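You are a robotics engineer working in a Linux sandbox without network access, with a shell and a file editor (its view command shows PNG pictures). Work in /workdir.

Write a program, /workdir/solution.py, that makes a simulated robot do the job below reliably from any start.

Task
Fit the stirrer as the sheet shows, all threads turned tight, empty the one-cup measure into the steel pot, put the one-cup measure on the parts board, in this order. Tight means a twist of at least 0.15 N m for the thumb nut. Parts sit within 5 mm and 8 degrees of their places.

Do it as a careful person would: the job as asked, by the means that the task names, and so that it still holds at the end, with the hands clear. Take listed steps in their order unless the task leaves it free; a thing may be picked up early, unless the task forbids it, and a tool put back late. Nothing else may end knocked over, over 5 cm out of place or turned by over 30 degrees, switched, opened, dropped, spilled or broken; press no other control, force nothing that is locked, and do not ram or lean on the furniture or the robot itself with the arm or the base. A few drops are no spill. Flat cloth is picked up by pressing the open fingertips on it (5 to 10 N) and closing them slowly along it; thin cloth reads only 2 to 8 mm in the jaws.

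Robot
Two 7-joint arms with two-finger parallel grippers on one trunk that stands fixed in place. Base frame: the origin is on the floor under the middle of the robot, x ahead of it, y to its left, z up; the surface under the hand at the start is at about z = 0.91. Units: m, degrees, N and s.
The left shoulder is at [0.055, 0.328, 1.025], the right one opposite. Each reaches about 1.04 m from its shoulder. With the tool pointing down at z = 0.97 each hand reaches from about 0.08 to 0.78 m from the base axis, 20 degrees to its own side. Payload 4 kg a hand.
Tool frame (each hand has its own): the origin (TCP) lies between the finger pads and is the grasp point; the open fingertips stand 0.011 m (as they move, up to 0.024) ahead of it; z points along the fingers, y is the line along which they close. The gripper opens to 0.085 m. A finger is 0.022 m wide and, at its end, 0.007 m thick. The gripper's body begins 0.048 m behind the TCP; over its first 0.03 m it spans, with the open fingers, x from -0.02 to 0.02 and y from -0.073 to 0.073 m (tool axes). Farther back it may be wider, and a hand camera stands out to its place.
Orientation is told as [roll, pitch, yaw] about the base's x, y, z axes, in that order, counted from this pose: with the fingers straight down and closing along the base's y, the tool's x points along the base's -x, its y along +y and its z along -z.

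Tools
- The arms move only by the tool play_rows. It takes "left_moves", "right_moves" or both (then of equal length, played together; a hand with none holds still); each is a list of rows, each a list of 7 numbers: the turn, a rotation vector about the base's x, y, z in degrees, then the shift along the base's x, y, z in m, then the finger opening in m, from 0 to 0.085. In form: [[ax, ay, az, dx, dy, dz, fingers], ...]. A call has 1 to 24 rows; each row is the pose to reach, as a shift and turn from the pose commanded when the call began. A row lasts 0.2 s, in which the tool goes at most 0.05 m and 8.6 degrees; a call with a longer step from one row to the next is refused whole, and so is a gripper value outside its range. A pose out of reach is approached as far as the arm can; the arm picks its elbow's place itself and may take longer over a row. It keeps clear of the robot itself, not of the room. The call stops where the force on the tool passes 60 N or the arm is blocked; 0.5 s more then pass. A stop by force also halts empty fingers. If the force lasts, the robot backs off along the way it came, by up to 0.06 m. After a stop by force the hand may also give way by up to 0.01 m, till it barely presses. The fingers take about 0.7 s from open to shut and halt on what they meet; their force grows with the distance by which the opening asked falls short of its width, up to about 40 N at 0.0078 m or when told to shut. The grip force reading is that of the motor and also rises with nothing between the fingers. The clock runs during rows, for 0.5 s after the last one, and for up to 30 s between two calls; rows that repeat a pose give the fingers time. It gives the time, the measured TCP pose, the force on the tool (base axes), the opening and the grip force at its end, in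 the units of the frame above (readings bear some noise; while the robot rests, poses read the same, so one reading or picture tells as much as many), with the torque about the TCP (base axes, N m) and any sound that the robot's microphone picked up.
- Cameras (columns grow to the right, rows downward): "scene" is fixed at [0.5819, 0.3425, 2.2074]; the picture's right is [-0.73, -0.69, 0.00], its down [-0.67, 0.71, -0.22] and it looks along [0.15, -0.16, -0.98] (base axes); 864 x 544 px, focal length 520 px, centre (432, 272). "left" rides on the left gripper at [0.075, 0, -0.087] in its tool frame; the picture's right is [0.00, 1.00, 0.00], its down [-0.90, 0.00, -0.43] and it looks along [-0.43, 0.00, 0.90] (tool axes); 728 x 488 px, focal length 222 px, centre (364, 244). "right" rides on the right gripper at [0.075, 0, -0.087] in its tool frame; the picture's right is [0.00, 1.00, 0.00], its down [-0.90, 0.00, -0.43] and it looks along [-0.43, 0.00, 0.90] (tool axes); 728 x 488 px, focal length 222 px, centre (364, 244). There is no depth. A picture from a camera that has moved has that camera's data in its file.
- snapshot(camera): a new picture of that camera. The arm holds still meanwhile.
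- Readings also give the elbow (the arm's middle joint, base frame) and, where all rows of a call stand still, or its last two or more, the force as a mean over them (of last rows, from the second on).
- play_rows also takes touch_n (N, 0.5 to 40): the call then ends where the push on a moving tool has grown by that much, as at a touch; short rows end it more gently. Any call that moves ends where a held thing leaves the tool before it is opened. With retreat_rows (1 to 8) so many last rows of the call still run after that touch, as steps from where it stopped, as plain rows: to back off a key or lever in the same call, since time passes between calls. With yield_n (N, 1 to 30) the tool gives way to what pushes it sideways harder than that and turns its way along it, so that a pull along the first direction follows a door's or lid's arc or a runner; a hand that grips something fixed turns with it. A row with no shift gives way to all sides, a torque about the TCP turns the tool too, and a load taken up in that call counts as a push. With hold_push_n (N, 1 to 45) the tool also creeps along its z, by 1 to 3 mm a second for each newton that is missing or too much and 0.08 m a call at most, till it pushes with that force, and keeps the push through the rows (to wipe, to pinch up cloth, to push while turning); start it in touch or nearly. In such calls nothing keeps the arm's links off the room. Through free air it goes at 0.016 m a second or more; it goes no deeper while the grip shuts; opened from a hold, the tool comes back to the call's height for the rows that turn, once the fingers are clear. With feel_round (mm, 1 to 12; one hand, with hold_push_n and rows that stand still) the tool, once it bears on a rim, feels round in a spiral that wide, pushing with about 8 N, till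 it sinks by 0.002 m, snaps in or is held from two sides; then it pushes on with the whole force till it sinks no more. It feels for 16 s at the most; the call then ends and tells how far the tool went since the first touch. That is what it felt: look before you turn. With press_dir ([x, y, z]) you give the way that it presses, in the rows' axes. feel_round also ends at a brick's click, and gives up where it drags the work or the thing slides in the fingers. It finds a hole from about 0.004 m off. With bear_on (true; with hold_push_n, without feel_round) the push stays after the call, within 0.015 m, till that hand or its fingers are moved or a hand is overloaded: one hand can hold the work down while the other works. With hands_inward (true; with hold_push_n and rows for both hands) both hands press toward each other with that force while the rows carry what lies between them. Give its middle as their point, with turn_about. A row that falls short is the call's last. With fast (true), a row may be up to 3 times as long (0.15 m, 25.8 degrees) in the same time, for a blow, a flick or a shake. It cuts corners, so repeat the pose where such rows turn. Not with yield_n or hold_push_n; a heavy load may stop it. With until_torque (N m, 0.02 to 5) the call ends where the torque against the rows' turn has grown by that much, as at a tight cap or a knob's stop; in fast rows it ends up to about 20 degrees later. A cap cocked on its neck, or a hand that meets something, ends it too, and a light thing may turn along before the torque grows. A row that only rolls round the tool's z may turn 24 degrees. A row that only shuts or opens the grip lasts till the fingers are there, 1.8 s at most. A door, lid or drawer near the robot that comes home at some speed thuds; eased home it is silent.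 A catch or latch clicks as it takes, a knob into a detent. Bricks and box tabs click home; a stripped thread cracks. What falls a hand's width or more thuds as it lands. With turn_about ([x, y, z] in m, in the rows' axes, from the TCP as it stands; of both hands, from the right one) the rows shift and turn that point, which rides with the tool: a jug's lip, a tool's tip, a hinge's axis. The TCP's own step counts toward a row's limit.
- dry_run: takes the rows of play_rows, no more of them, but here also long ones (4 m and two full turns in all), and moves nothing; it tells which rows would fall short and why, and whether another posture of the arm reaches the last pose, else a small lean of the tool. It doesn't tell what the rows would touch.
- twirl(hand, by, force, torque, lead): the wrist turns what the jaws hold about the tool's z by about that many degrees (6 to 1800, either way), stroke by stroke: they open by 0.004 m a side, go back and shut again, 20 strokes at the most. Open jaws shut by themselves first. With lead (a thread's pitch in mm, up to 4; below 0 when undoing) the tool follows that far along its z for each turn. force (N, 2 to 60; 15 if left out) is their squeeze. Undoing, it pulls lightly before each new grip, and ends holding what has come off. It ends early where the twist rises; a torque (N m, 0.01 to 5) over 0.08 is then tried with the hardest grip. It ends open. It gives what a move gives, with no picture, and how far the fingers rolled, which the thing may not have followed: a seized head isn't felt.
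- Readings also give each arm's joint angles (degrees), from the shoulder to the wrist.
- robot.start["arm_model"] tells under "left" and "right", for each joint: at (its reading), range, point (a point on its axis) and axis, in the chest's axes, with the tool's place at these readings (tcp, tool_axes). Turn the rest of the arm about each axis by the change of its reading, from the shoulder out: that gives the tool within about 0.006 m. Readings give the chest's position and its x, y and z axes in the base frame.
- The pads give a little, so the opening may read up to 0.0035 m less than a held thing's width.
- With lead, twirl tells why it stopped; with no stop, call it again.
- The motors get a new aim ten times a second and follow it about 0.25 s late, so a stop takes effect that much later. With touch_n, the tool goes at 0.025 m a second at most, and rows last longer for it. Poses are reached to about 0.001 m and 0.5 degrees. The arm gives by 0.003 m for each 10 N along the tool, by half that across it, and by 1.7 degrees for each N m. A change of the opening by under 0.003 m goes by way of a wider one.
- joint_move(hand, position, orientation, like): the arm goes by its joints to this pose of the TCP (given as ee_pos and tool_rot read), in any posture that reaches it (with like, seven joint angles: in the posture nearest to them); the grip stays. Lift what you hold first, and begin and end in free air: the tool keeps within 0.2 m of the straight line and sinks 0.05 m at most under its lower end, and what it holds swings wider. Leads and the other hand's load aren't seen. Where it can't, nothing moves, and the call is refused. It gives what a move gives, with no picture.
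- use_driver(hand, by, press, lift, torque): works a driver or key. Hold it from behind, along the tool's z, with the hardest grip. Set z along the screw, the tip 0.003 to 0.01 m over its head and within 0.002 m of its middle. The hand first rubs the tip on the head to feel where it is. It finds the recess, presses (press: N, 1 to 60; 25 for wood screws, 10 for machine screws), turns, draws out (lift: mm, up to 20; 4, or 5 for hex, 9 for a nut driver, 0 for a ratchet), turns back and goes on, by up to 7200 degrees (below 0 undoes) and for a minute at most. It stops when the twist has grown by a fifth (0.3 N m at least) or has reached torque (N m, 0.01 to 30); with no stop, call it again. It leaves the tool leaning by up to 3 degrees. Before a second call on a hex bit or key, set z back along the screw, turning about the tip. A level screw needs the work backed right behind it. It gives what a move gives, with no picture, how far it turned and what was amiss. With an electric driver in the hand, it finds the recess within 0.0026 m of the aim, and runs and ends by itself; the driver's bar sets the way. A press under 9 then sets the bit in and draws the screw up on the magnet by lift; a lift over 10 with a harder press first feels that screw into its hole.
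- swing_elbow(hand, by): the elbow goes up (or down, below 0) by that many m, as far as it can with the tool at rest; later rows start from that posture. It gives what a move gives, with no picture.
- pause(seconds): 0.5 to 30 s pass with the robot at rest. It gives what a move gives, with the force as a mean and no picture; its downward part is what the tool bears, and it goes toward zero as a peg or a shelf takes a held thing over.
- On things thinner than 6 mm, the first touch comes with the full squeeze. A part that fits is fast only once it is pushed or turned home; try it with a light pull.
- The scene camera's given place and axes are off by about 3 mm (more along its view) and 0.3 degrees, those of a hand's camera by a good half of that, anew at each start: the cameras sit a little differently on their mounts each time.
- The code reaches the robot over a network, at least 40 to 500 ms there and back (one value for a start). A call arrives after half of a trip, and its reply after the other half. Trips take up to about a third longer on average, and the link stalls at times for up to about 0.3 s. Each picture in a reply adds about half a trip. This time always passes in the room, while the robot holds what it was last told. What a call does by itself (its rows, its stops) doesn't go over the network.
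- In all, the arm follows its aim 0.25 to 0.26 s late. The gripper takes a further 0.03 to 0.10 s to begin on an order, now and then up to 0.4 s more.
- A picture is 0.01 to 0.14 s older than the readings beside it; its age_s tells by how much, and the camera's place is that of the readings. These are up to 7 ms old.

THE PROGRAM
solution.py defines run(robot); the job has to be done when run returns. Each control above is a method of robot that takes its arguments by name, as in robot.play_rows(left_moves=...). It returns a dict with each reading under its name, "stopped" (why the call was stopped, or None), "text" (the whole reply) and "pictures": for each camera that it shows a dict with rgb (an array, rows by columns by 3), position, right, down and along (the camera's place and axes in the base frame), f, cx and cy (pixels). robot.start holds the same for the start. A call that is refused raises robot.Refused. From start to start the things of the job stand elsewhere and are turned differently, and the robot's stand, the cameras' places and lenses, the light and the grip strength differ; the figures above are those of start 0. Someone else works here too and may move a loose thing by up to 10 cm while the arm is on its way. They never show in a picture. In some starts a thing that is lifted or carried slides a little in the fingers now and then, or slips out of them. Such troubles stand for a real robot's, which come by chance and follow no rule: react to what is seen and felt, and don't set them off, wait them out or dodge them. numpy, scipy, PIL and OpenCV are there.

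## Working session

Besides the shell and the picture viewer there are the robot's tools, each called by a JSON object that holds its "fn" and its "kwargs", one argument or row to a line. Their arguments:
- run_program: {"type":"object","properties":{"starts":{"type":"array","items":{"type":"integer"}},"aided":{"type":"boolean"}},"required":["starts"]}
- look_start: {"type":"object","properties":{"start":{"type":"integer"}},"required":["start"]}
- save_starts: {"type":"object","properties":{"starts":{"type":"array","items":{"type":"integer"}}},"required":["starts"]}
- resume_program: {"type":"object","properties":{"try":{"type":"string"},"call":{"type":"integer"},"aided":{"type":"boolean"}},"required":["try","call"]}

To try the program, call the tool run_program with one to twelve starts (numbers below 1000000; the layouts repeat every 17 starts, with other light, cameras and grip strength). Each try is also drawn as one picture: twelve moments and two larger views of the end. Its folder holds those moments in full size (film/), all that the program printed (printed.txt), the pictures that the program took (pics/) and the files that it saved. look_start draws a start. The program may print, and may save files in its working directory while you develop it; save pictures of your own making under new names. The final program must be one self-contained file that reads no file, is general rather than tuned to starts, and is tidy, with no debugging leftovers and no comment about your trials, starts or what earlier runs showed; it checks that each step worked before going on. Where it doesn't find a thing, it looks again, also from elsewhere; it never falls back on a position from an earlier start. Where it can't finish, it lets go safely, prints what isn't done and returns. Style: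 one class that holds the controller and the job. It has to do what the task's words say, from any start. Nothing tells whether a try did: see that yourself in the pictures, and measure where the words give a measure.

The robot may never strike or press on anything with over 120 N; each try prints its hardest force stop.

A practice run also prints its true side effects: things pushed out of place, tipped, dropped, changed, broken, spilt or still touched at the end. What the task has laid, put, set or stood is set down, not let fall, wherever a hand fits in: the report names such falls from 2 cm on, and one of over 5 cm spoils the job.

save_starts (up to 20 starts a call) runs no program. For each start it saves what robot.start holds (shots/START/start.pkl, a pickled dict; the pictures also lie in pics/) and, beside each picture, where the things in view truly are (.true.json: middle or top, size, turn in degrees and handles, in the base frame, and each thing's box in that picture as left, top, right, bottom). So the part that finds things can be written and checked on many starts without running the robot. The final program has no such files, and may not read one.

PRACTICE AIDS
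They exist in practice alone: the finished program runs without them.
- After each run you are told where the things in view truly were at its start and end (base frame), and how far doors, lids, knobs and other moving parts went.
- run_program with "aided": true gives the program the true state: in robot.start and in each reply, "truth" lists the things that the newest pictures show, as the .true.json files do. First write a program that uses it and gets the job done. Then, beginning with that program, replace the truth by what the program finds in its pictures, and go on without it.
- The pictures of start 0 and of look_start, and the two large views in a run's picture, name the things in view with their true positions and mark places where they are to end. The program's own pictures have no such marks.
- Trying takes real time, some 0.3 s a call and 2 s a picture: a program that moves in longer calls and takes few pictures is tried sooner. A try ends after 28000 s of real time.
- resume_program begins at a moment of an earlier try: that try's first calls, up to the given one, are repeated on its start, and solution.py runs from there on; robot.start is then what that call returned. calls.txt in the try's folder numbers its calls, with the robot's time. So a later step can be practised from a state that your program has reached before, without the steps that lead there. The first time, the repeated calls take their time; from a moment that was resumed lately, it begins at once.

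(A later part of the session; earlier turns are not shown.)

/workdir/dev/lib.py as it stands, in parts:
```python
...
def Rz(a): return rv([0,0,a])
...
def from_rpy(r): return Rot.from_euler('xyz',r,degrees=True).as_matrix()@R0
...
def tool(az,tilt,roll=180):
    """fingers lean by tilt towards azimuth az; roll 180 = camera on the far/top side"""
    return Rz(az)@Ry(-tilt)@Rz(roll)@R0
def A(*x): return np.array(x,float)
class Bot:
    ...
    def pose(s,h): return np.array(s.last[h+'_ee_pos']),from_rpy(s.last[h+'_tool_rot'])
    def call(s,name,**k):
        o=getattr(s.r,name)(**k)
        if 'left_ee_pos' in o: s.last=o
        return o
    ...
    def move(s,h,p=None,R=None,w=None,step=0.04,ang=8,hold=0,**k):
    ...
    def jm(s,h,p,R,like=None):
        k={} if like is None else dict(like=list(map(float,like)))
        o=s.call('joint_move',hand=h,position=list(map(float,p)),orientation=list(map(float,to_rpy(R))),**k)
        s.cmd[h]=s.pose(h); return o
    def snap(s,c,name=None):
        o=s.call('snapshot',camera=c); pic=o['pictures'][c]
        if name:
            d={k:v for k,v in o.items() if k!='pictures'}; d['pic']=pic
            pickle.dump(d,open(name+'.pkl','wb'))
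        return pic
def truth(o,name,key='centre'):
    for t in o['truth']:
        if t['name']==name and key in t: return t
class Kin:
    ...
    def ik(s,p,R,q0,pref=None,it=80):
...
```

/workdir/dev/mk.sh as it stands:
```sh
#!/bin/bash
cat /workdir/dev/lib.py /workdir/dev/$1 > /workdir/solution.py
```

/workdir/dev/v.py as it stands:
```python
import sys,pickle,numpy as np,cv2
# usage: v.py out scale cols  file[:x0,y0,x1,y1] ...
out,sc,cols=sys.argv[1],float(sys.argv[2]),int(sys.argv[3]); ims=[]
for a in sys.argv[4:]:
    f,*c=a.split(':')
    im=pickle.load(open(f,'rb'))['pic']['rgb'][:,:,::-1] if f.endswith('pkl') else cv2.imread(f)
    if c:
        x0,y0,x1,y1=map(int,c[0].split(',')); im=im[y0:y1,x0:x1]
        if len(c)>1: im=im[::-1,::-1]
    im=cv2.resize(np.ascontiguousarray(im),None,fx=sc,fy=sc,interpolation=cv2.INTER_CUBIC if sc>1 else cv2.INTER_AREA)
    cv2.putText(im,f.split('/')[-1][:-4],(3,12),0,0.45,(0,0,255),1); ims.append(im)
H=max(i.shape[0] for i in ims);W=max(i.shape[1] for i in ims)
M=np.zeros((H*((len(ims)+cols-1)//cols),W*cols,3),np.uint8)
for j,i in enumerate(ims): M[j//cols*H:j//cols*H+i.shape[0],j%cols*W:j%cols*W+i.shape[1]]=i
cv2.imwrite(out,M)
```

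{"fn": "run_program", "kwargs": {
  "starts": [0],
  "aided": true
}}

```text
start 0: the program ran to its end; ended at 68 s after 31 calls; force stops 0; side effects: none; picture: runs/003_start0/film.png
truly, at the start (base frame, m): stirring paddle middle [0.516, -0.01, 0.992], turned -48.0 degrees; stirrer bridge middle [0.576, -0.21, 0.934], turned -93.0 degrees; crank arm middle [0.458, -0.146, 0.94], turned -85.0 degrees; milk thermometer middle [0.474, -0.3, 0.98], turned -93.0 degrees; thumb nut middle [0.471, -0.228, 0.926], turned -93.0 degrees; one-cup measure middle [0.479, 0.244, 0.936], turned 26.0 degrees; steel pot middle [0.811, 0.066, 1.0], turned -64.0 degrees; parts board top [0.51, -0.135, 0.918], turned -93.0 degrees; parts board middle [0.51, -0.135, 0.939], turned -93.0 degrees; kitchen scale tare button middle [0.674, 0.38, 0.929], slid to -0.0 (shut 0.0, open 0.002); cooker oven dial middle [0.39, 0.63, 0.833], turned to 0.0 degrees (shut 0.0, open 260.0); glass measuring jug middle [0.757, -0.323, 0.968], turned -78.0 degrees; top left drawer unit drawer middle [0.622, 0.222, 0.779], slid to 0.0 (shut 0.0, open 0.475); kitchen scale middle [0.76, 0.435, 0.919], turned -90.0 degrees
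truly, at the end (base frame, m): stirring paddle middle [0.77, 0.153, 1.007], turned -22.0 degrees; stirrer bridge middle [0.576, -0.21, 0.934], turned -93.0 degrees; crank arm middle [0.458, -0.146, 0.94], turned -85.0 degrees; milk thermometer middle [0.474, -0.3, 0.98], turned -93.0 degrees; thumb nut middle [0.471, -0.228, 0.926], turned -93.0 degrees; one-cup measure middle [0.479, 0.244, 0.936], turned 26.0 degrees; steel pot middle [0.811, 0.066, 1.0], turned -64.0 degrees; parts board top [0.51, -0.135, 0.918], turned -93.0 degrees; black pot trivet middle [0.77, 0.15, 0.919], turned -90.0 degrees; short wooden spoon middle [0.76, 0.312, 0.918], turned 0.0 degrees; open sugar bag middle [0.955, 0.02, 0.979], turned -82.0 degrees; short whisk middle [0.87, -0.072, 0.937], turned 2.0 degrees; dial middle [0.945, 0.35, 0.958], turned to 0.0 degrees (shut 0.0, open 355.0); kitchen scale tare button middle [0.674, 0.38, 0.929], slid to -0.0 (shut 0.0, open 0.002); kitchen timer middle [0.945, 0.35, 0.927], turned -90.0 degrees; parts board middle [0.51, -0.135, 0.939], turned -93.0 degrees
truly, parts that move: kitchen scale tare button slides from 0 (shut) to 2 (open) mm: -0 at the start, -0 to -0 on the way, -0 at the end; cooker oven dial turns from 0 (shut) to 260 (open) degrees: 0 at the start, 0 to 0 on the way, 0 at the end; top left drawer unit drawer slides from 0 (shut) to 475 (open) mm: 0 at the start, 0 to 0 on the way, 0 at the end; second left drawer unit drawer slides from 0 (shut) to 475 (open) mm: 0 at the start, 0 to 0 on the way, 0 at the end; dial turns from 0 (shut) to 355 (open) degrees: 0 at the start, 0 to 0 on the way, 0 at the end
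 -0.01] w 0.0851 0.1 q [15.1, 31.3, -1.2, 58.3, 5.9, 51.0, -7.9] stop None
[{'name': 'stirring paddle', 'centre': [0.77, 0.153, 1.007], 'size': [0.174, 0.174, 0.148], 'yaw': -22.0, 'tilt': 0, 'foot_top_z': [0.933, 1.081]}, {'name': 'stirrer bridge', 'centre': [0.576, -0.21, 0.934], 'size': [0.236, 0.034, 0.02], 'yaw': -93.0, 'tilt': 0, 'foot_top_z': [0.924, 0.944]}, {'name': 'crank arm', 'centre': [0.458, -0.146, 0.94], 'size': [0.069, 0.025, 0.044], 'yaw': -85.0, 'tilt': 0, 'foot_top_z': [0.918, 0.962]}, {'name': 'milk thermometer', 'centre': [0.474, -0.3, 0.98], 'size': [0.038, 0.038, 0.124], 'yaw': -93.0, 'tilt': 2, 'foot_top_z': [0.917, 1.043]}, {'name': 'thumb nut', 'centre': [0.471, -0.228, 0.926], 'size': [0.026, 0.026, 0.016], 'yaw': -93.0, 'tilt': 0, 'foot_top_z': [0.918, 0.934]}, {'name': 'one-cup measure', 'centre': [0.479, 0.244, 0.936], 'size': [0.165, 0.078, 0.052], 'yaw': 26.0, 'tilt': 0, 'foot_top_z': [0.91, 0.962], 'handles': [[0.523, 0.265, 0.96]]}, {'name': 'steel pot', 'centre': [0.811, 0.066, 1.0], 'size': [0.397, 0.205, 0.144], 'yaw': -64.0, 'tilt': 0, 'foot_top_z': [0.928, 1.072]}, {'name': 'parts board', 'top': [0.51, -0.135, 0.918], 'size': [0.4, 0.21], 'yaw': -93.0}, {'name': 'black pot trivet', 'centre': [0.77, 0.15, 0.919], 'size': [0.18, 0.18, 0.018], 'yaw': -90.0, 'tilt': 0, 'foot_top_z': [0.91, 0.928]}, {'name': 'short wooden spoon', 'centre': [0.76, 0.312, 0.918], 'size': [0.259, 0.048, 0.016], 'yaw': 0.0, 'tilt': 0, 'foot_top_z': [0.91, 0.926], 'handles': [[0.709, 0.312, 0.916]]}, {'name': 'open sugar bag', 'centre': [0.955, 0.02, 0.979], 'size': [0.091, 0.064, 0.138], 'yaw': -82.0, 'tilt': 0, 'foot_top_z': [0.91, 1.048]}, {'name': 'short whisk', 'centre': [0.87, -0.072, 0.937], 'size': [0.249, 0.056, 0.053], 'yaw': 2.0, 'tilt': 0, 'foot_top_z':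 [0.91, 0.963], 'handles': [[0.81, -0.076, 0.925]]}, {'name': 'dial', 'centre': [0.945, 0.35, 0.958], 'moves': 'turns', 'axis': [0.0, 0.0, -1.0], 'pivot': [0.945, 0.35, 0.949], 'now': 0.0, 'shut_open': [0.0, 355.0]}, {'name': 'kitchen scale tare button', 'centre': [0.674, 0.38, 0.929], 'handles': [[0.674, 0.38, 0.931]], 'moves': 'slides', 'axis': [0.0, 0.0, -1.0], 'now': -0.0, 'shut_open': [0.0, 0.002]}, {'name': 'kitchen timer', 'centre': [0.945, 0.35, 0.927], 'size': [0.062, 0.062, 0.034], 'yaw': -90.0, 'tilt': 0, 'foot_top_z': [0.91, 0.944]}, {'name': 'parts board', 'centre': [0.51, -0.135, 0.939], 'size': [0.4, 0.21, 0.058], 'yaw': -93.0, 'tilt': 0, 'foot_top_z': [0.91, 0.968]}]
```

```bash
cd /workdir/runs/003_start0; grep -v "^\[{" printed.txt | cut -c1-230; python3 ../../dev/v.py /tmp/a.png 1 2 cup1.pkl pad2.pkl pad3.pkl side1.pkl side3.pkl over2.pkl
```

```text
[ 9.11084188  4.15161652  0.44697971 77.90398245 -0.75330874 67.93173274
  1.43673598] 5.118713266327618e-16
t: 9.0
left_ee_pos: [0.55, 0.25, 1.2202]
left_tool_rot: [0.4, 30.1, 170.3]
left_ft_force: [1.0, -0.1, 0.9]
left_wrist_torque: [0.03, -0.01, 0.0]
left_gripper_width: 0.085
left_finger_force: 0.1
left_joint angles: [3.8, 4.2, -5.2, 77.9, -0.4, 67.8, 1.0]
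left_elbow: [0.0889, 0.3345, 1.4448]
right_ee_pos: [0.3735, -0.3357, 1.129]
right_tool_rot: [0.1, 0.0, 0.0]
right_ft_force: [-0.7, 0.0, 0.3]
right_wrist_torque: [0.0, -0.03, -0.03]
right_gripper_width: 0.0853
right_finger_force: 0.1
right_joint angles: [-108.3, -18.8, -79.3, 89.9, -18.5, 93.6, -151.6]
right_elbow: [0.0951, -0.1941, 1.4183]
chest position: [-0.0003, 0.0001, 1.0248]
chest axes: [[1.0, 0.0, 0.0], [0.0, 1.0, 0.0], [0.0, 0.0, 1.0]]
 t 11.2 left [0.4771, 0.2418, 1.0177] [-0.4, 30.0, 169.5] F [-0.4, -0.4, 1.1] T [0.03, -0.03, -0.03] w 0.085 0.0 q [5.3, 0.4, -7.7, 120.2, 3.5, 29.6, -5.2] stop None
 t 16.8 left [0.5148, -0.0085, 1.1215] [-0.4, 39.9, 144.0] F [-0.1, 0.3, 0.6] T [0.01, 0.01, -0.02] w 0.085 0.1 q [24.6, 9.6, -14.8, 95.8, 7.5, 35.2, -7.1] stop None
 t 18.4 left [0.5155, -0.0078, 1.0105] [-0.4, 40.0, 144.0] F [-0.6, 0.0, 1.0] T [0.0, 0.01, 0.01] w 0.085 0.2 q [29.4, 15.9, -9.4, 109.7, 15.2, 15.0, -14.9] stop None
 t 21.0 left [0.499, 0.002, 1.0109] [-0.4, 39.9, 144.0] F [0.5, 0.4, 0.2] T [-0.03, 0.01, -0.04] w 0.085 0.1 q [29.8, 13.6, -9.2, 112.8, 15.3, 14.3, -15.6] stop None
 t 25.9 left [0.516, -0.0095, 1.0127] [-0.3, 39.9, 143.6] F [1.4, 0.1, 1.4] T [-0.06, -0.02, 0.0] w 0.0125 39.3 q [28.5, 16.0, -10.4, 109.2, 14.6, 15.5, -13.9] stop None
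 t 28.2 left [0.5149, -0.0072, 1.1301] [-0.4, 39.8, 143.5] F [0.3, 0.9, -0.4] T [-0.01, -0.02, 0.01] w 0.0125 40.1 q [22.8, 9.3, -16.5, 94.4, 6.9, 37.0, -5.8] stop None
 t 29.6 left [0.5492, -0.0001, 1.1595] [-0.3, 39.9, 159.8] F [0.0, -0.2, -0.3] T [-0.01, -0.02, -0.04] w 0.0125 39.7 q [38.1, 12.3, -3.6, 84.9, 20.1, 46.7, -30.4] stop None
[-21.94188078  21.95760999 -13.31469135 107.43091508 -80.49932073
  69.57843471 126.1720667 ] 8.063711781003608e-16
 t 44.8 right [0.5501, -0.1296, 1.1401] [-0.3, 74.9, -110.1] F [0.6, 0.2, -0.2] T [-0.02, 0.01, 0.0] w 0.0853 0.0 q [-22.3, 22.0, -13.9, 107.3, -80.1, 69.4, 125.9] stop None
 t 46.9 right [0.5486, -0.0508, 1.1405] [-0.4, 74.9, -110.2] F [-0.6, -1.0, 0.3] T [-0.02, 0.0, -0.01] w 0.0853 0.0 q [-13.9, 21.3, -17.8, 108.8, -87.0, 59.2, 126.4] stop None
 t 56.3 left [0.7699, 0.1516, 1.2504] [-0.4, 39.8, 169.4] F [-0.1, 0.1, -0.3] T [-0.01, 0.05, 0.0] w 0.0125 39.8 q [14.9, 35.6, -1.7, 31.7, 5.0, 73.1, -5.2] stop None
 t 59.0 left [0.7698, 0.1518, 1.0518] [-0.4, 40.0, 169.4] F [-0.3, 1.0, -0.3] T [0.01, 0.07, 0.03] w 0.0125 39.9 q [15.2, 33.4, -0.6, 72.7, 7.0, 34.2, -9.5] stop None
 t 62.1 left [0.7697, 0.153, 1.0279] [-0.3, 39.9, 169.5] F [-0.3, 0.6, 1.2] T [-0.09, -0.01, 0.0] w 0.0125 40.0 q [15.2, 34.4, -0.4, 75.4, 7.2, 30.6, -9.8] stop stopped in row 4 (left hand): the force on the tool changed by as muc
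 t 64.9 left [0.7697, 0.1532, 1.0276] [-0.3, 39.9, 169.9] F [0.4, 0.5, -0.2] T [0.0, -0.04, -0.02] w 0.0851 0.0 q [15.5, 34.4, 0.0, 75.4, 7.3, 30.6, -10.4] stop None
 t 67.4 left [0.7676, 0.1512, 1.1489] [-0.2, 39.7, 169.9] F [0.6, 0.2, -0.6] T [0.0, -0.05, -0.01] w 0.0851 0.1 q [15.1, 31.3, -1.2, 58.3, 5.9, 51.0, -7.9] stop None
```

View /tmp/a.png

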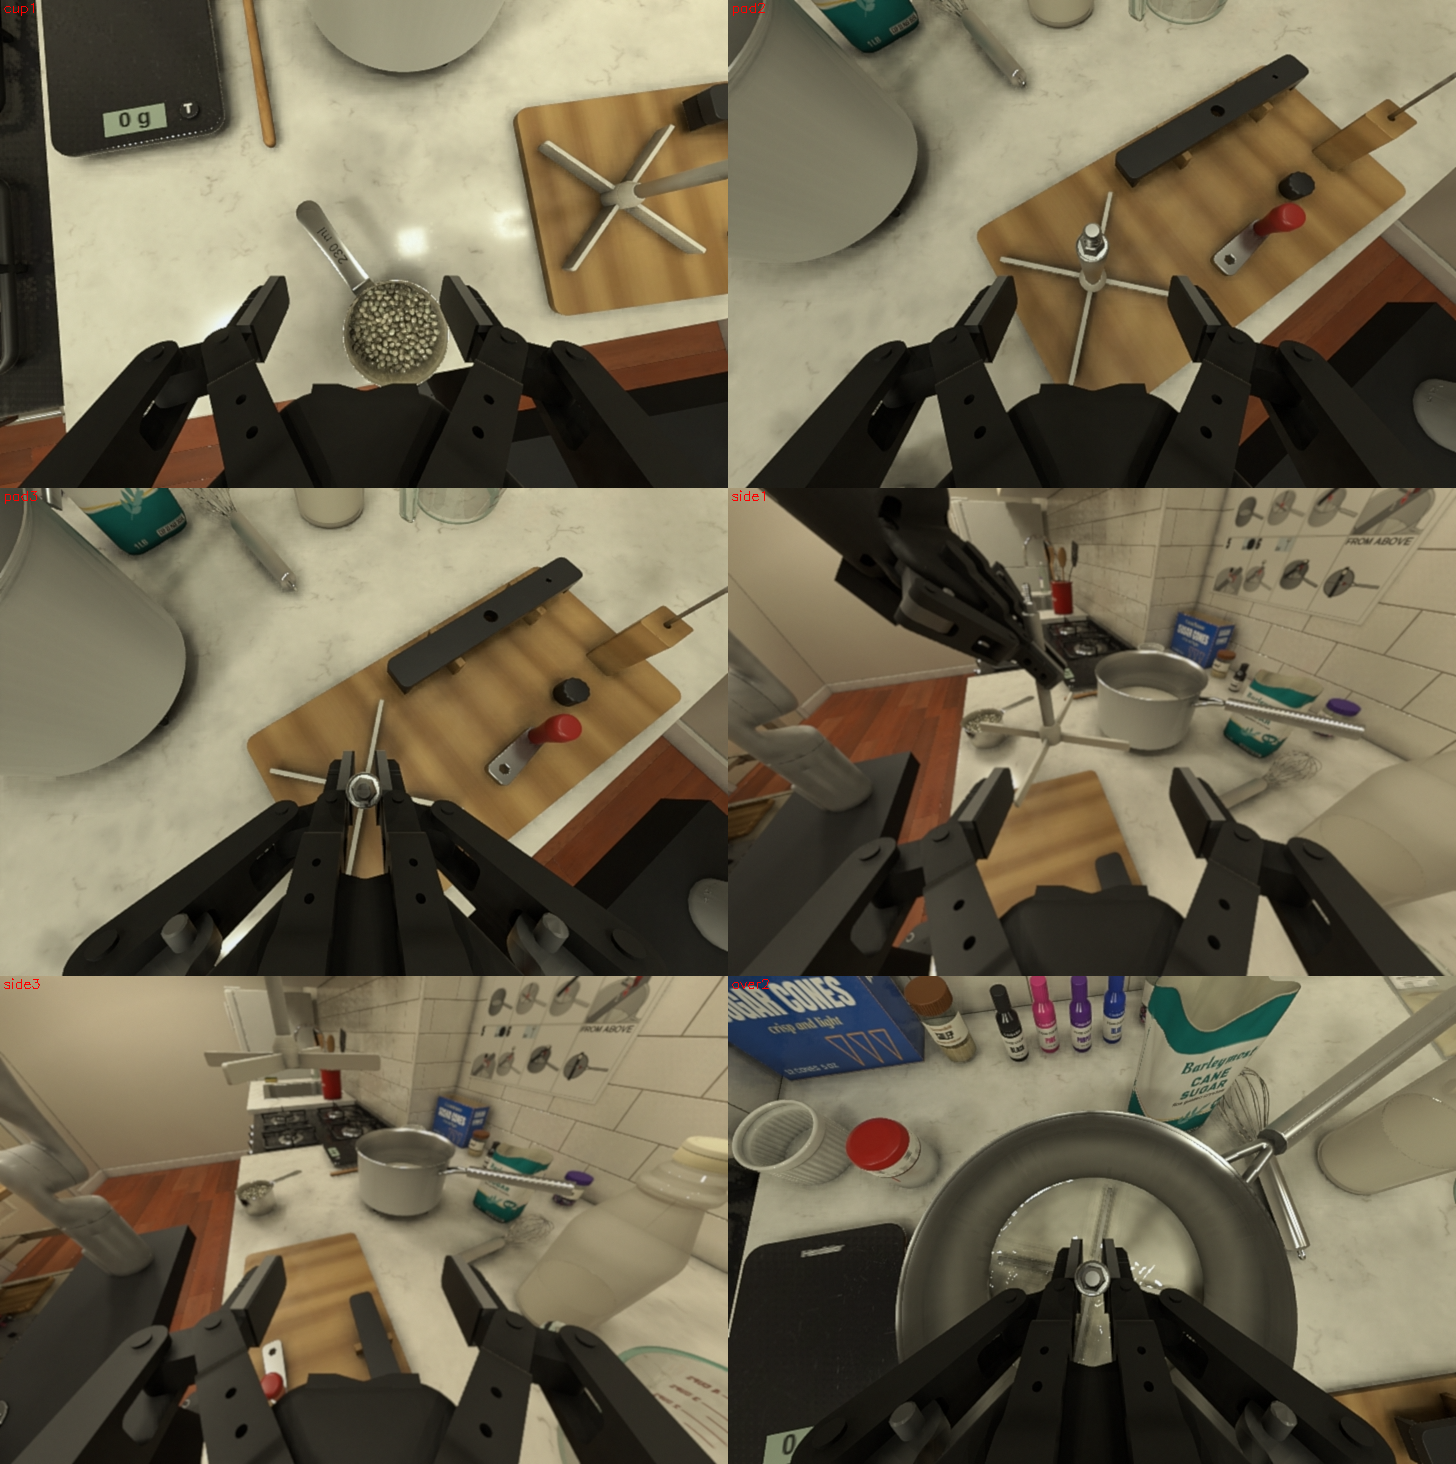

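```bash
cd /workdir/runs/003_start0; python3 ../../dev/v.py /tmp/a.png 8 3 pad2.pkl:335,215,395,295 pad3.pkl:335,265,395,335 over3.pkl:335,265,395,335 side2.pkl:260,40,340,130 side1.pkl:270,85,340,165 over4.pkl:330,260,400,340;  python3 ../../dev/v.py /tmp/b.png 1 2 side2.pkl over4.pkl;  python3 ../../dev/v.py /tmp/c.png 4 2 cup1.pkl:285,190,465,390 side3.pkl:200,150,460,270
```

```text
(no output)
```

View /tmp/a.png

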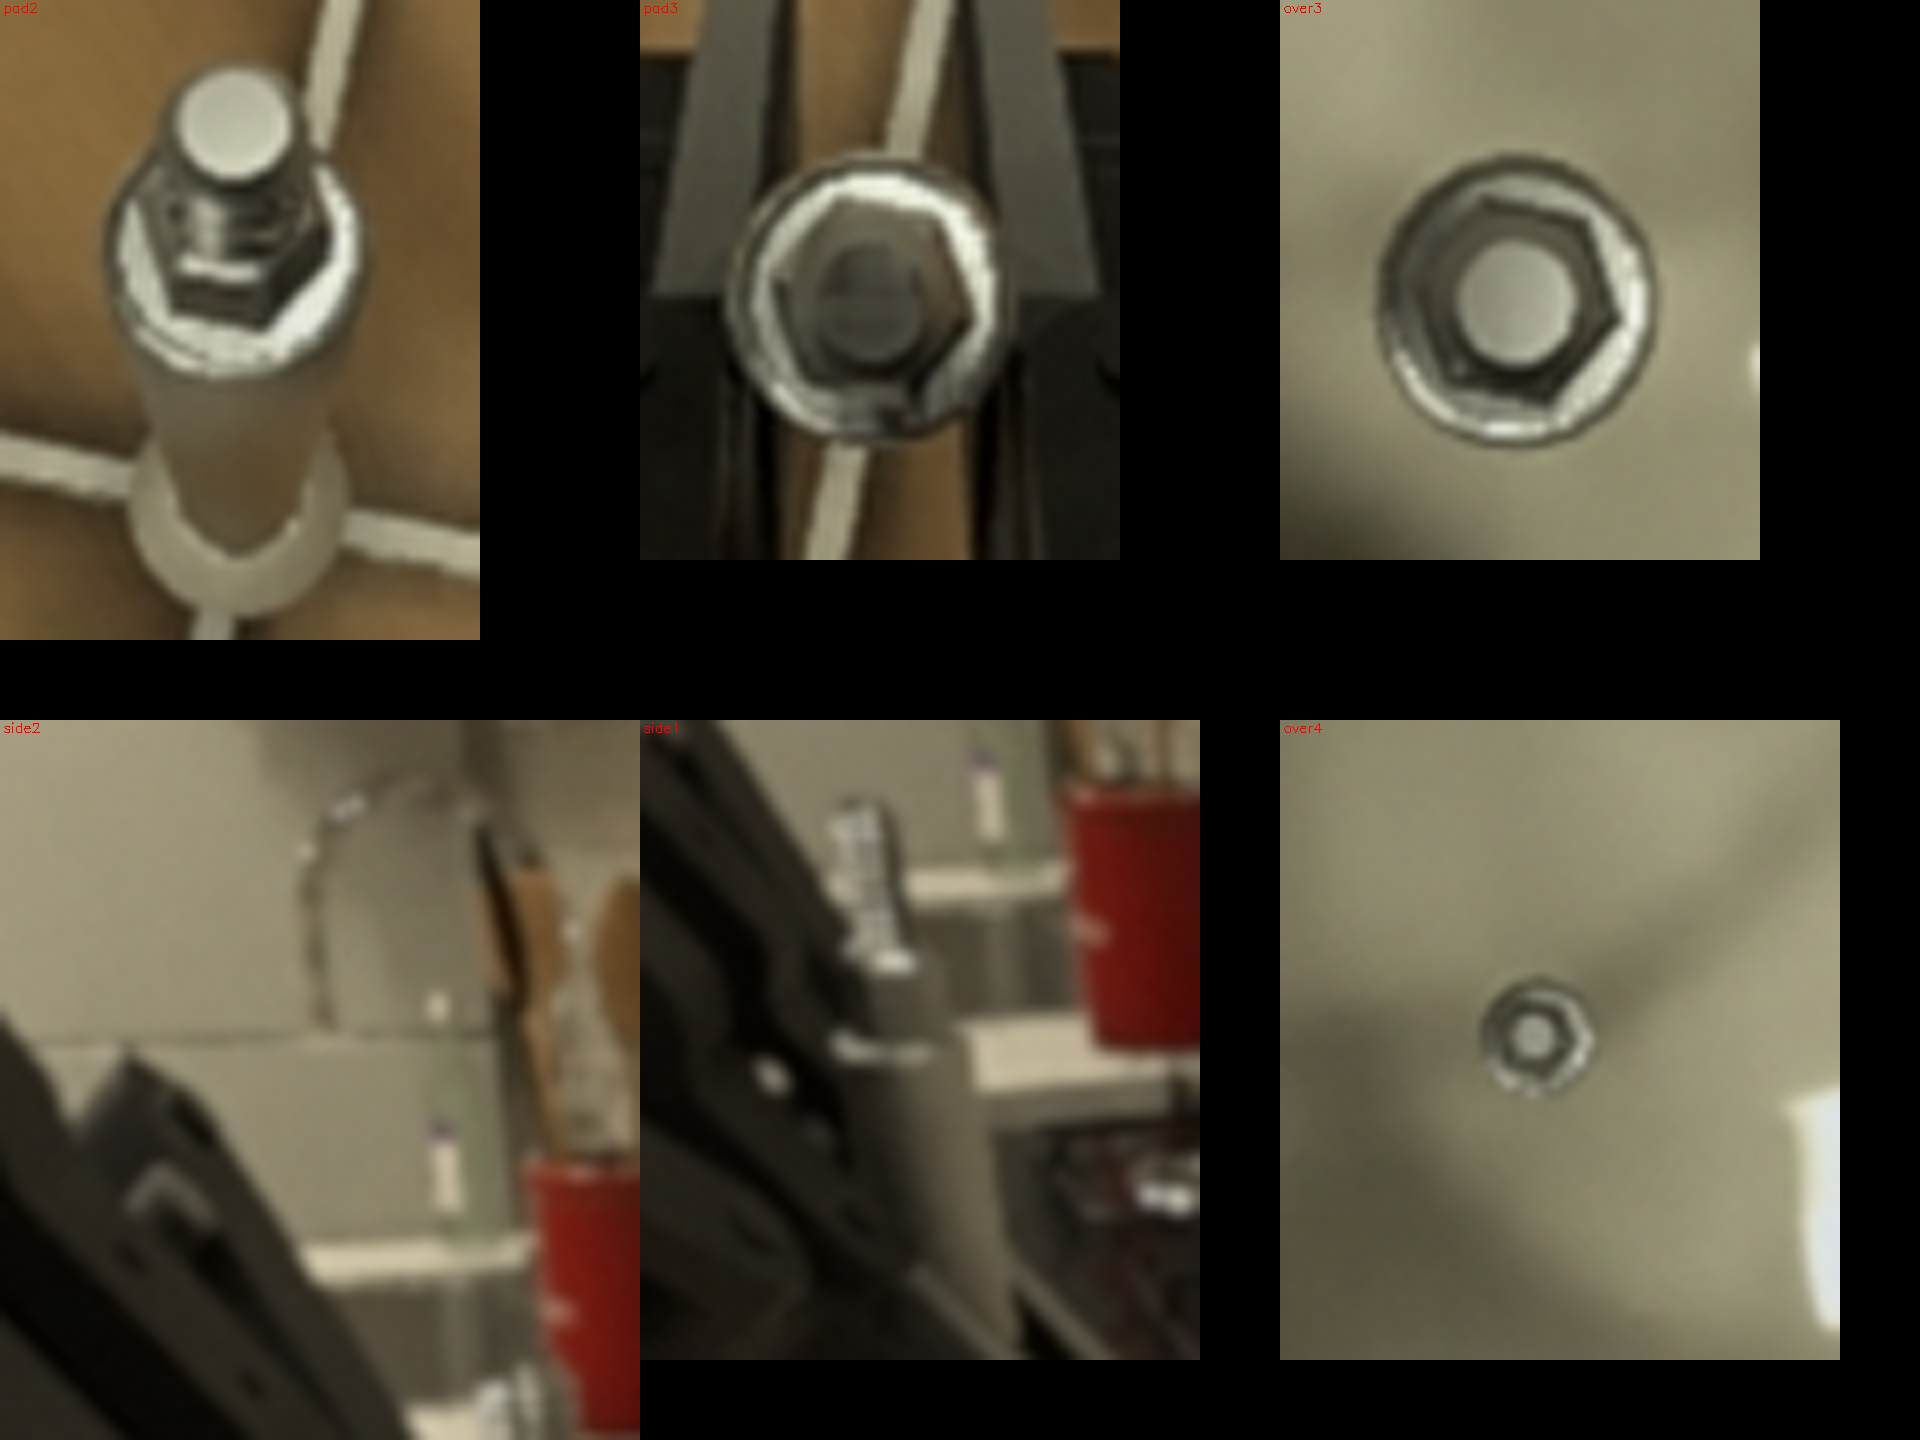

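View /tmp/b.png

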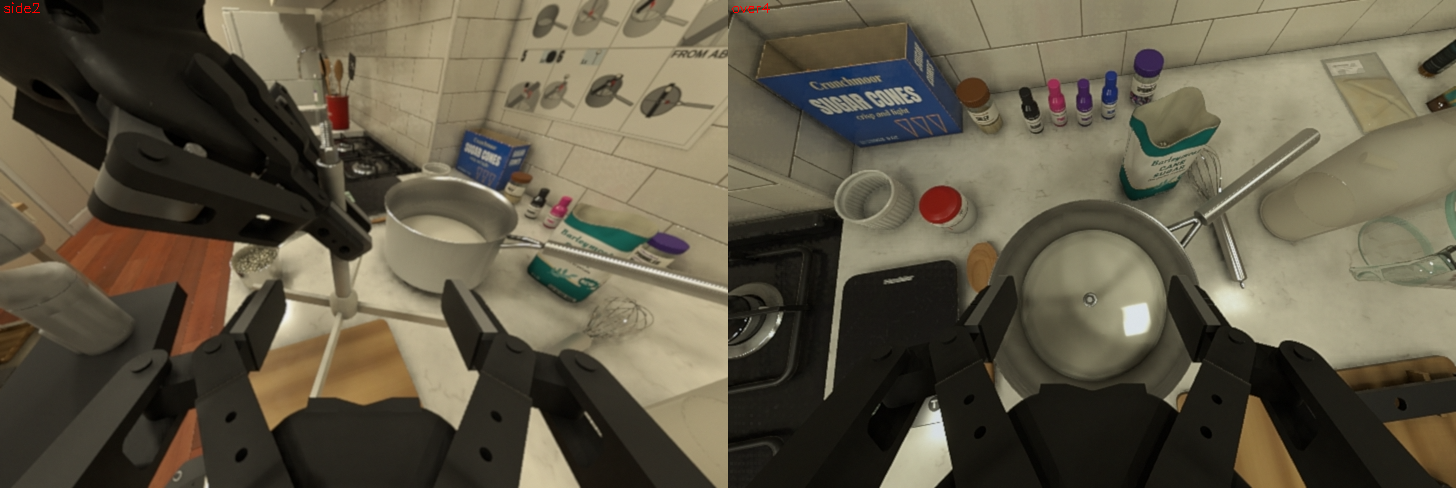

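View /tmp/c.png

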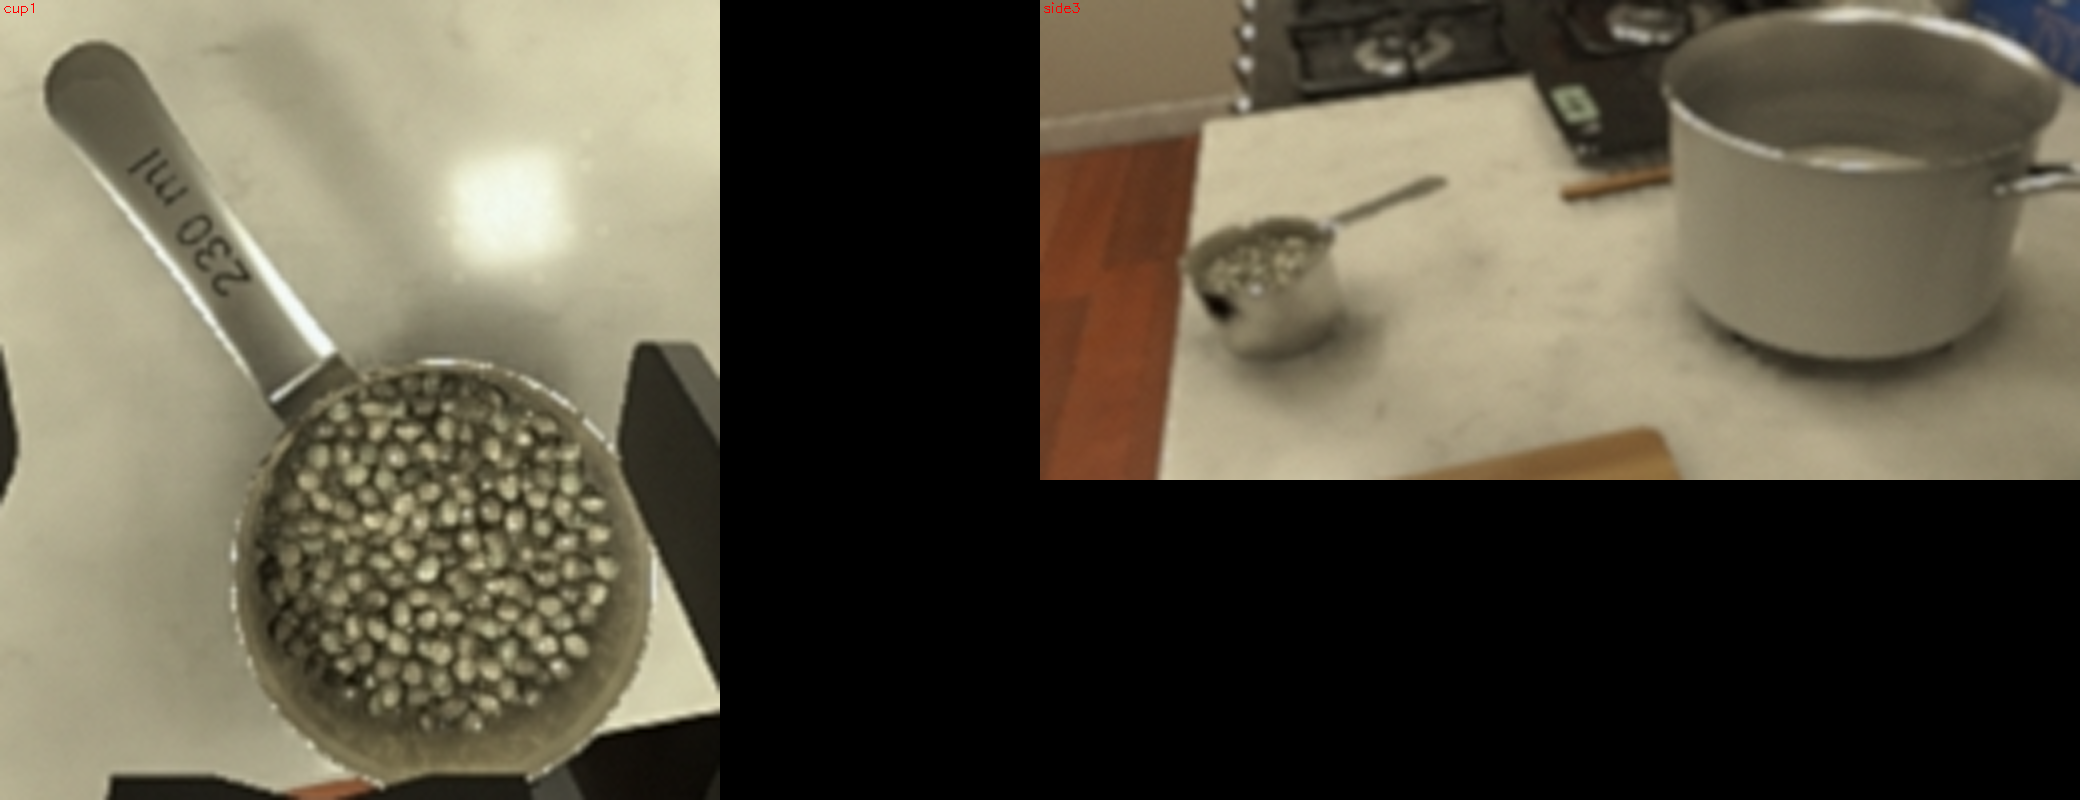

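```bash
cd /workdir/dev; cat >> lib.py <<'EOF'
def project(pic,P):
    d=np.asarray(P,float)-pic['position']; z=d@pic['along']
    return np.stack([pic['cx']+pic['f']*(d@pic['right'])/z,pic['cy']+pic['f']*(d@pic['down'])/z],-1)
def ray(pic,u,v): return pic['along']+(u-pic['cx'])/pic['f']*pic['right']+(v-pic['cy'])/pic['f']*pic['down']
def onz(pic,u,v,z):
    r=ray(pic,u,v); return pic['position']+r*(z-pic['position'][2])/r[2]
def rect(pic,c,yaw,L,W,res,grid=0):
    xs=np.arange(-L/2,L/2+1e-9,res); ys=np.arange(W/2,-W/2-1e-9,-res)
    X,Y=np.meshgrid(xs,ys); P=np.stack([X,Y,0*X],-1)@Rz(yaw).T+c
    uv=(project(pic,P)-0.5).astype(np.float32)
    im=cv2.remap(pic['rgb'],uv[...,0],uv[...,1],cv2.INTER_CUBIC)
    if grid:
        for x in np.arange(-np.floor(L/2/grid)*grid,L/2,grid):
            j=int(round((x+L/2)/res)); im[::4,j]=(0,255,255) if abs(x)>1e-6 else (255,0,0); cv2.putText(im,'%d'%round(x*1000),(j+2,10),0,0.35,(255,255,0),1)
        for y in np.arange(-np.floor(W/2/grid)*grid,W/2,grid):
            j=min(im.shape[0]-1,int(round((W/2-y)/res))); im[j,::4]=(0,255,255) if abs(y)>1e-6 else (255,0,0); cv2.putText(im,'%d'%round(y*1000),(2,j-2),0,0.35,(255,255,0),1)
    return im
EOF
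python3 - <<'EOF'
from lib import *
L=lambda f: pickle.load(open('../runs/'+f+'.pkl','rb'))['pic']
p=L('002_start0/crank1')
a=rect(p,A(0.576,-0.21,0.944),-93,0.26,0.07,0.0002,0.01)
b=rect(p,A(0.458,-0.146,0.924),-85,0.1,0.05,0.0001,0.005)
c=rect(L('003_start0/cup1'),A(0.479,0.244,0.962),26,0.2,0.1,0.0002,0.01)
M=np.zeros((1360,1301,3),np.uint8); M[:351]=a; M[355:355+501,:1001]=b; M[858:858+501,:1001]=c
cv2.imwrite('/tmp/a.png',M[:,:,::-1])
for i in range(17):
    s=pickle.load(open(f'../shots/{i}/start.pkl','rb'))
    for h in('left','right'):
        pic=s['pictures'][h]; R=from_rpy(s[h+'_tool_rot'])
        print(i,h,pic['f'],pic['cx'],pic['cy'],pic['rgb'].shape,np.round(R.T@(pic['position']-s[h+'_ee_pos']),4),np.round(R.T@pic['along'],4),s[h+'_gripper_width'])
EOF
```

```text
0 left 222.2 364.0 244.0 (488, 728, 3) [ 0.0751 -0.0001 -0.0873] [-4.290e-01  3.000e-04  9.034e-01] 0.085
0 right 222.2 364.0 244.0 (488, 728, 3) [ 0.075   0.0008 -0.0875] [-4.290e-01 -2.000e-04  9.033e-01] 0.0853
1 left 222.2 364.0 244.0 (488, 728, 3) [ 0.0747  0.0004 -0.0872] [-4.294e-01 -9.000e-04  9.031e-01] 0.0852
1 right 222.2 364.0 244.0 (488, 728, 3) [ 0.0751 -0.0008 -0.0877] [-4.302e-01 -8.000e-04  9.028e-01] 0.085
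2 left 222.2 364.0 244.0 (488, 728, 3) [ 0.0747 -0.0004 -0.0873] [-0.4296  0.0011  0.903 ] 0.0852
2 right 222.2 364.0 244.0 (488, 728, 3) [ 0.0758  0.0006 -0.0876] [-4.297e-01  9.000e-04  9.030e-01] 0.0852
3 left 222.2 364.0 244.0 (488, 728, 3) [ 0.0753 -0.0004 -0.087 ] [-0.4299  0.0012  0.9029] 0.0854
3 right 222.2 364.0 244.0 (488, 728, 3) [ 0.0761 -0.0002 -0.0874] [-4.295e-01  7.000e-04  9.030e-01] 0.0852
4 left 222.2 364.0 244.0 (488, 728, 3) [ 0.0753  0.0001 -0.0874] [-4.296e-01  4.000e-04  9.030e-01] 0.0854
4 right 222.2 364.0 244.0 (488, 728, 3) [ 0.0742  0.0008 -0.0873] [-4.301e-01  3.000e-04  9.027e-01] 0.0853
5 left 222.2 364.0 244.0 (488, 728, 3) [ 0.0755 -0.0002 -0.0876] [-0.4294  0.0013  0.9032] 0.0851
5 right 222.2 364.0 244.0 (488, 728, 3) [ 0.0744  0.0005 -0.0873] [-0.4301  0.001   0.9028] 0.085
6 left 222.2 364.0 244.0 (488, 728, 3) [ 0.075   0.0002 -0.0876] [-4.316e-01 -7.000e-04  9.021e-01] 0.0854
6 right 222.2 364.0 244.0 (488, 728, 3) [ 0.0754 -0.0004 -0.0876] [-0.432  -0.001   0.9019] 0.0847
7 left 222.2 364.0 244.0 (488, 728, 3) [ 0.0746  0.     -0.0874] [-4.299e-01  2.000e-04  9.029e-01] 0.0851
7 right 222.2 364.0 244.0 (488, 728, 3) [ 0.0756 -0.0005 -0.0876] [-4.303e-01  5.000e-04  9.027e-01] 0.0851
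8 left 222.2 364.0 244.0 (488, 728, 3) [ 0.0755  0.     -0.0876] [-4.304e-01  6.000e-04  9.027e-01] 0.0854
8 right 222.2 364.0 244.0 (488, 728, 3) [ 0.0748  0.0001 -0.0872] [-0.4309  0.0011  0.9025] 0.085
9 left 222.2 364.0 244.0 (488, 728, 3) [ 0.0749  0.0004 -0.0874] [-4.317e-01 -9.000e-04  9.021e-01] 0.0853
9 right 222.2 364.0 244.0 (488, 728, 3) [ 0.0745 -0.001  -0.0876] [-4.321e-01 -7.000e-04  9.018e-01] 0.0852
10 left 222.2 364.0 244.0 (488, 728, 3) [ 0.0751 -0.0004 -0.0873] [-4.302e-01  2.000e-04  9.028e-01] 0.0852
10 right 222.2 364.0 244.0 (488, 728, 3) [ 0.0752  0.001  -0.0874] [-4.302e-01 -4.000e-04  9.027e-01] 0.0853
11 left 222.2 364.0 244.0 (488, 728, 3) [ 0.0752 -0.0001 -0.0874] [-4.313e-01  4.000e-04  9.023e-01] 0.0853
11 right 222.2 364.0 244.0 (488, 728, 3) [ 0.0744  0.0003 -0.0871] [-4.306e-01 -1.000e-04  9.026e-01] 0.085
12 left 222.2 364.0 244.0 (488, 728, 3) [ 0.0745 -0.0002 -0.0874] [-4.297e-01  2.000e-04  9.031e-01] 0.085
12 right 222.2 364.0 244.0 (488, 728, 3) [ 0.0761 -0.0001 -0.0871] [-4.303e-01  4.000e-04  9.028e-01] 0.085
13 left 222.2 364.0 244.0 (488, 728, 3) [ 0.0747  0.     -0.0876] [-0.4285 -0.0017  0.9035] 0.0852
13 right 222.2 364.0 244.0 (488, 728, 3) [ 0.0756  0.0005 -0.0874] [-4.295e-01 -9.000e-04  9.031e-01] 0.0851
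14 left 222.2 364.0 244.0 (488, 728, 3) [ 0.0751  0.0003 -0.0874] [-4.297e-01 -9.000e-04  9.030e-01] 0.0851
14 right 222.2 364.0 244.0 (488, 728, 3) [ 0.0747 -0.0011 -0.0874] [-4.286e-01 -4.000e-04  9.035e-01] 0.0851
15 left 222.2 364.0 244.0 (488, 728, 3) [ 0.0743  0.0001 -0.0875] [-0.4303 -0.0012  0.9027] 0.0855
15 right 222.2 364.0 244.0 (488, 728, 3) [ 0.0759 -0.0006 -0.0872] [-0.4309 -0.001   0.9024] 0.085
16 left 222.2 364.0 244.0 (488, 728, 3) [ 0.0749 -0.0002 -0.0873] [-4.309e-01  5.000e-04  9.024e-01] 0.0851
16 right 222.2 364.0 244.0 (488, 728, 3) [ 0.0758  0.0006 -0.0874] [-4.316e-01  2.000e-04  9.020e-01] 0.0852
```

View /tmp/a.png

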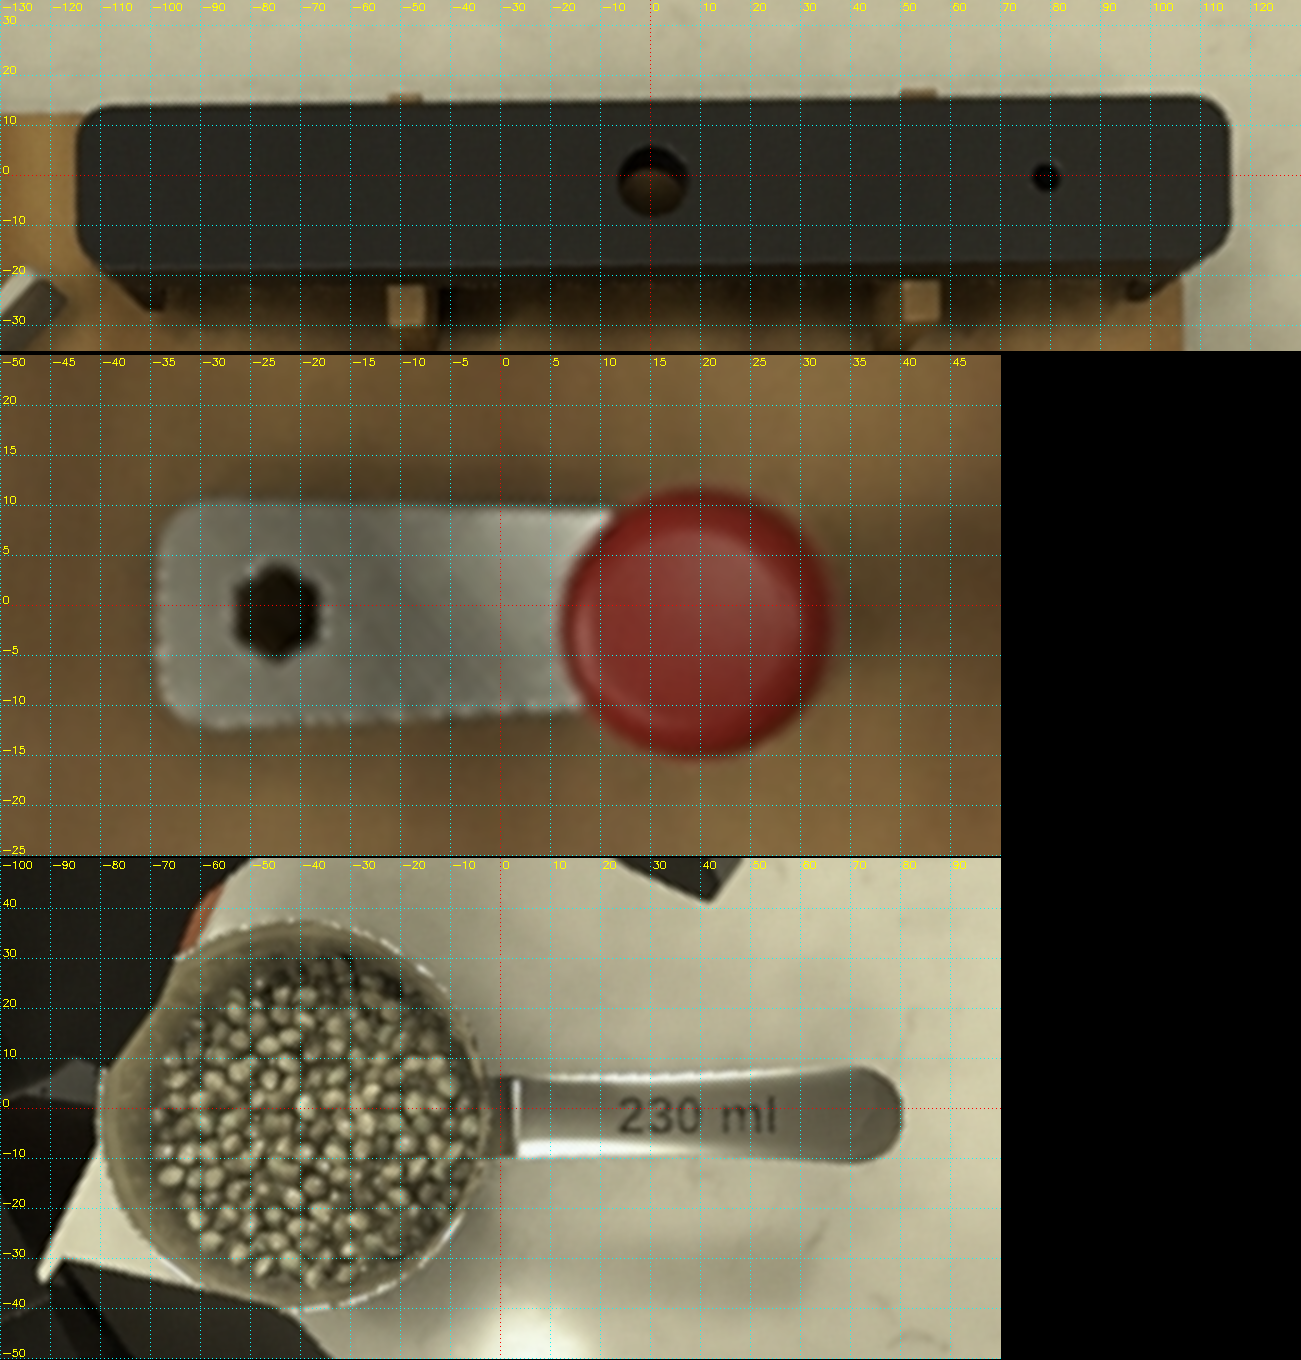

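```bash
cd /workdir/dev; cat > e3.py <<'EOF'
def run(robot):
    b=Bot(robot); h='left'; K=Kin(robot.start,h)
    c=A(*truth(robot.start,'parts board','top')['top'])
    p,R=A(0.55,0.25,1.22),tool(-10,30)
    q,e=K.ik(p,R,[10,10,0,80,0,50,0],pref=A(10,10,0,80,0,50,0))
    o=b.jm(h,p,R,q)
    def err(tag):
        pm,Rm=b.pose(h); p,R=b.cmd[h]
        print(tag,np.round((pm-p)*1000,1),np.round(Rot.from_matrix(Rm@R.T).as_rotvec(degrees=True),2),b.last['left_joint angles'])
    V=[((0.62,0.12,1.14),(-20,30,180)),((0.62,0.0,1.14),(-70,30,180)),((0.62,0.0,1.14),(20,30,180)),((0.62,0.05,1.13),(50,35,180)),
       ((0.56,0.05,1.13),(-20,5,180)),((0.56,0.05,1.13),(-20,5,120)),((0.56,0.05,1.13),(-20,5,60)),((0.56,0.05,1.13),(-20,15,120)),((0.56,0.05,1.13),(-20,5,180)),((0.56,0.05,1.13),(-20,5,240)),((0.56,0.05,1.13),(-20,5,290)),
       ((0.60,0.05,1.14),(-20,25,230)),((0.66,0.05,1.14),(-20,50,180)),((0.62,-0.08,1.14),(-60,50,180)),((0.64,0.15,1.14),(25,50,180))]
    for i,(p,a) in enumerate(V):
        b.move(h,p,tool(*a)); err('mv')
        if i%2: b.call('pause',seconds=1.0); err('  pause')
        else: b.move(h,hold=3); err('  hold')
        b.snap(h,'v%02d'%i); err('  snap')
    for d in [(0.001,0,0),(0.001,0,0),(-0.001,0,0),(-0.001,0,0),(0,0.0005,0),(0,0.0005,0),(0,-0.0005,0),(0,-0.0005,0),(0,0,0.001),(0,0,-0.001)]:
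        b.move(h,b.cmd[h][0]+d,hold=1); err(str(d))
EOF
./mk.sh e3.py
```

```text
(no output)
```

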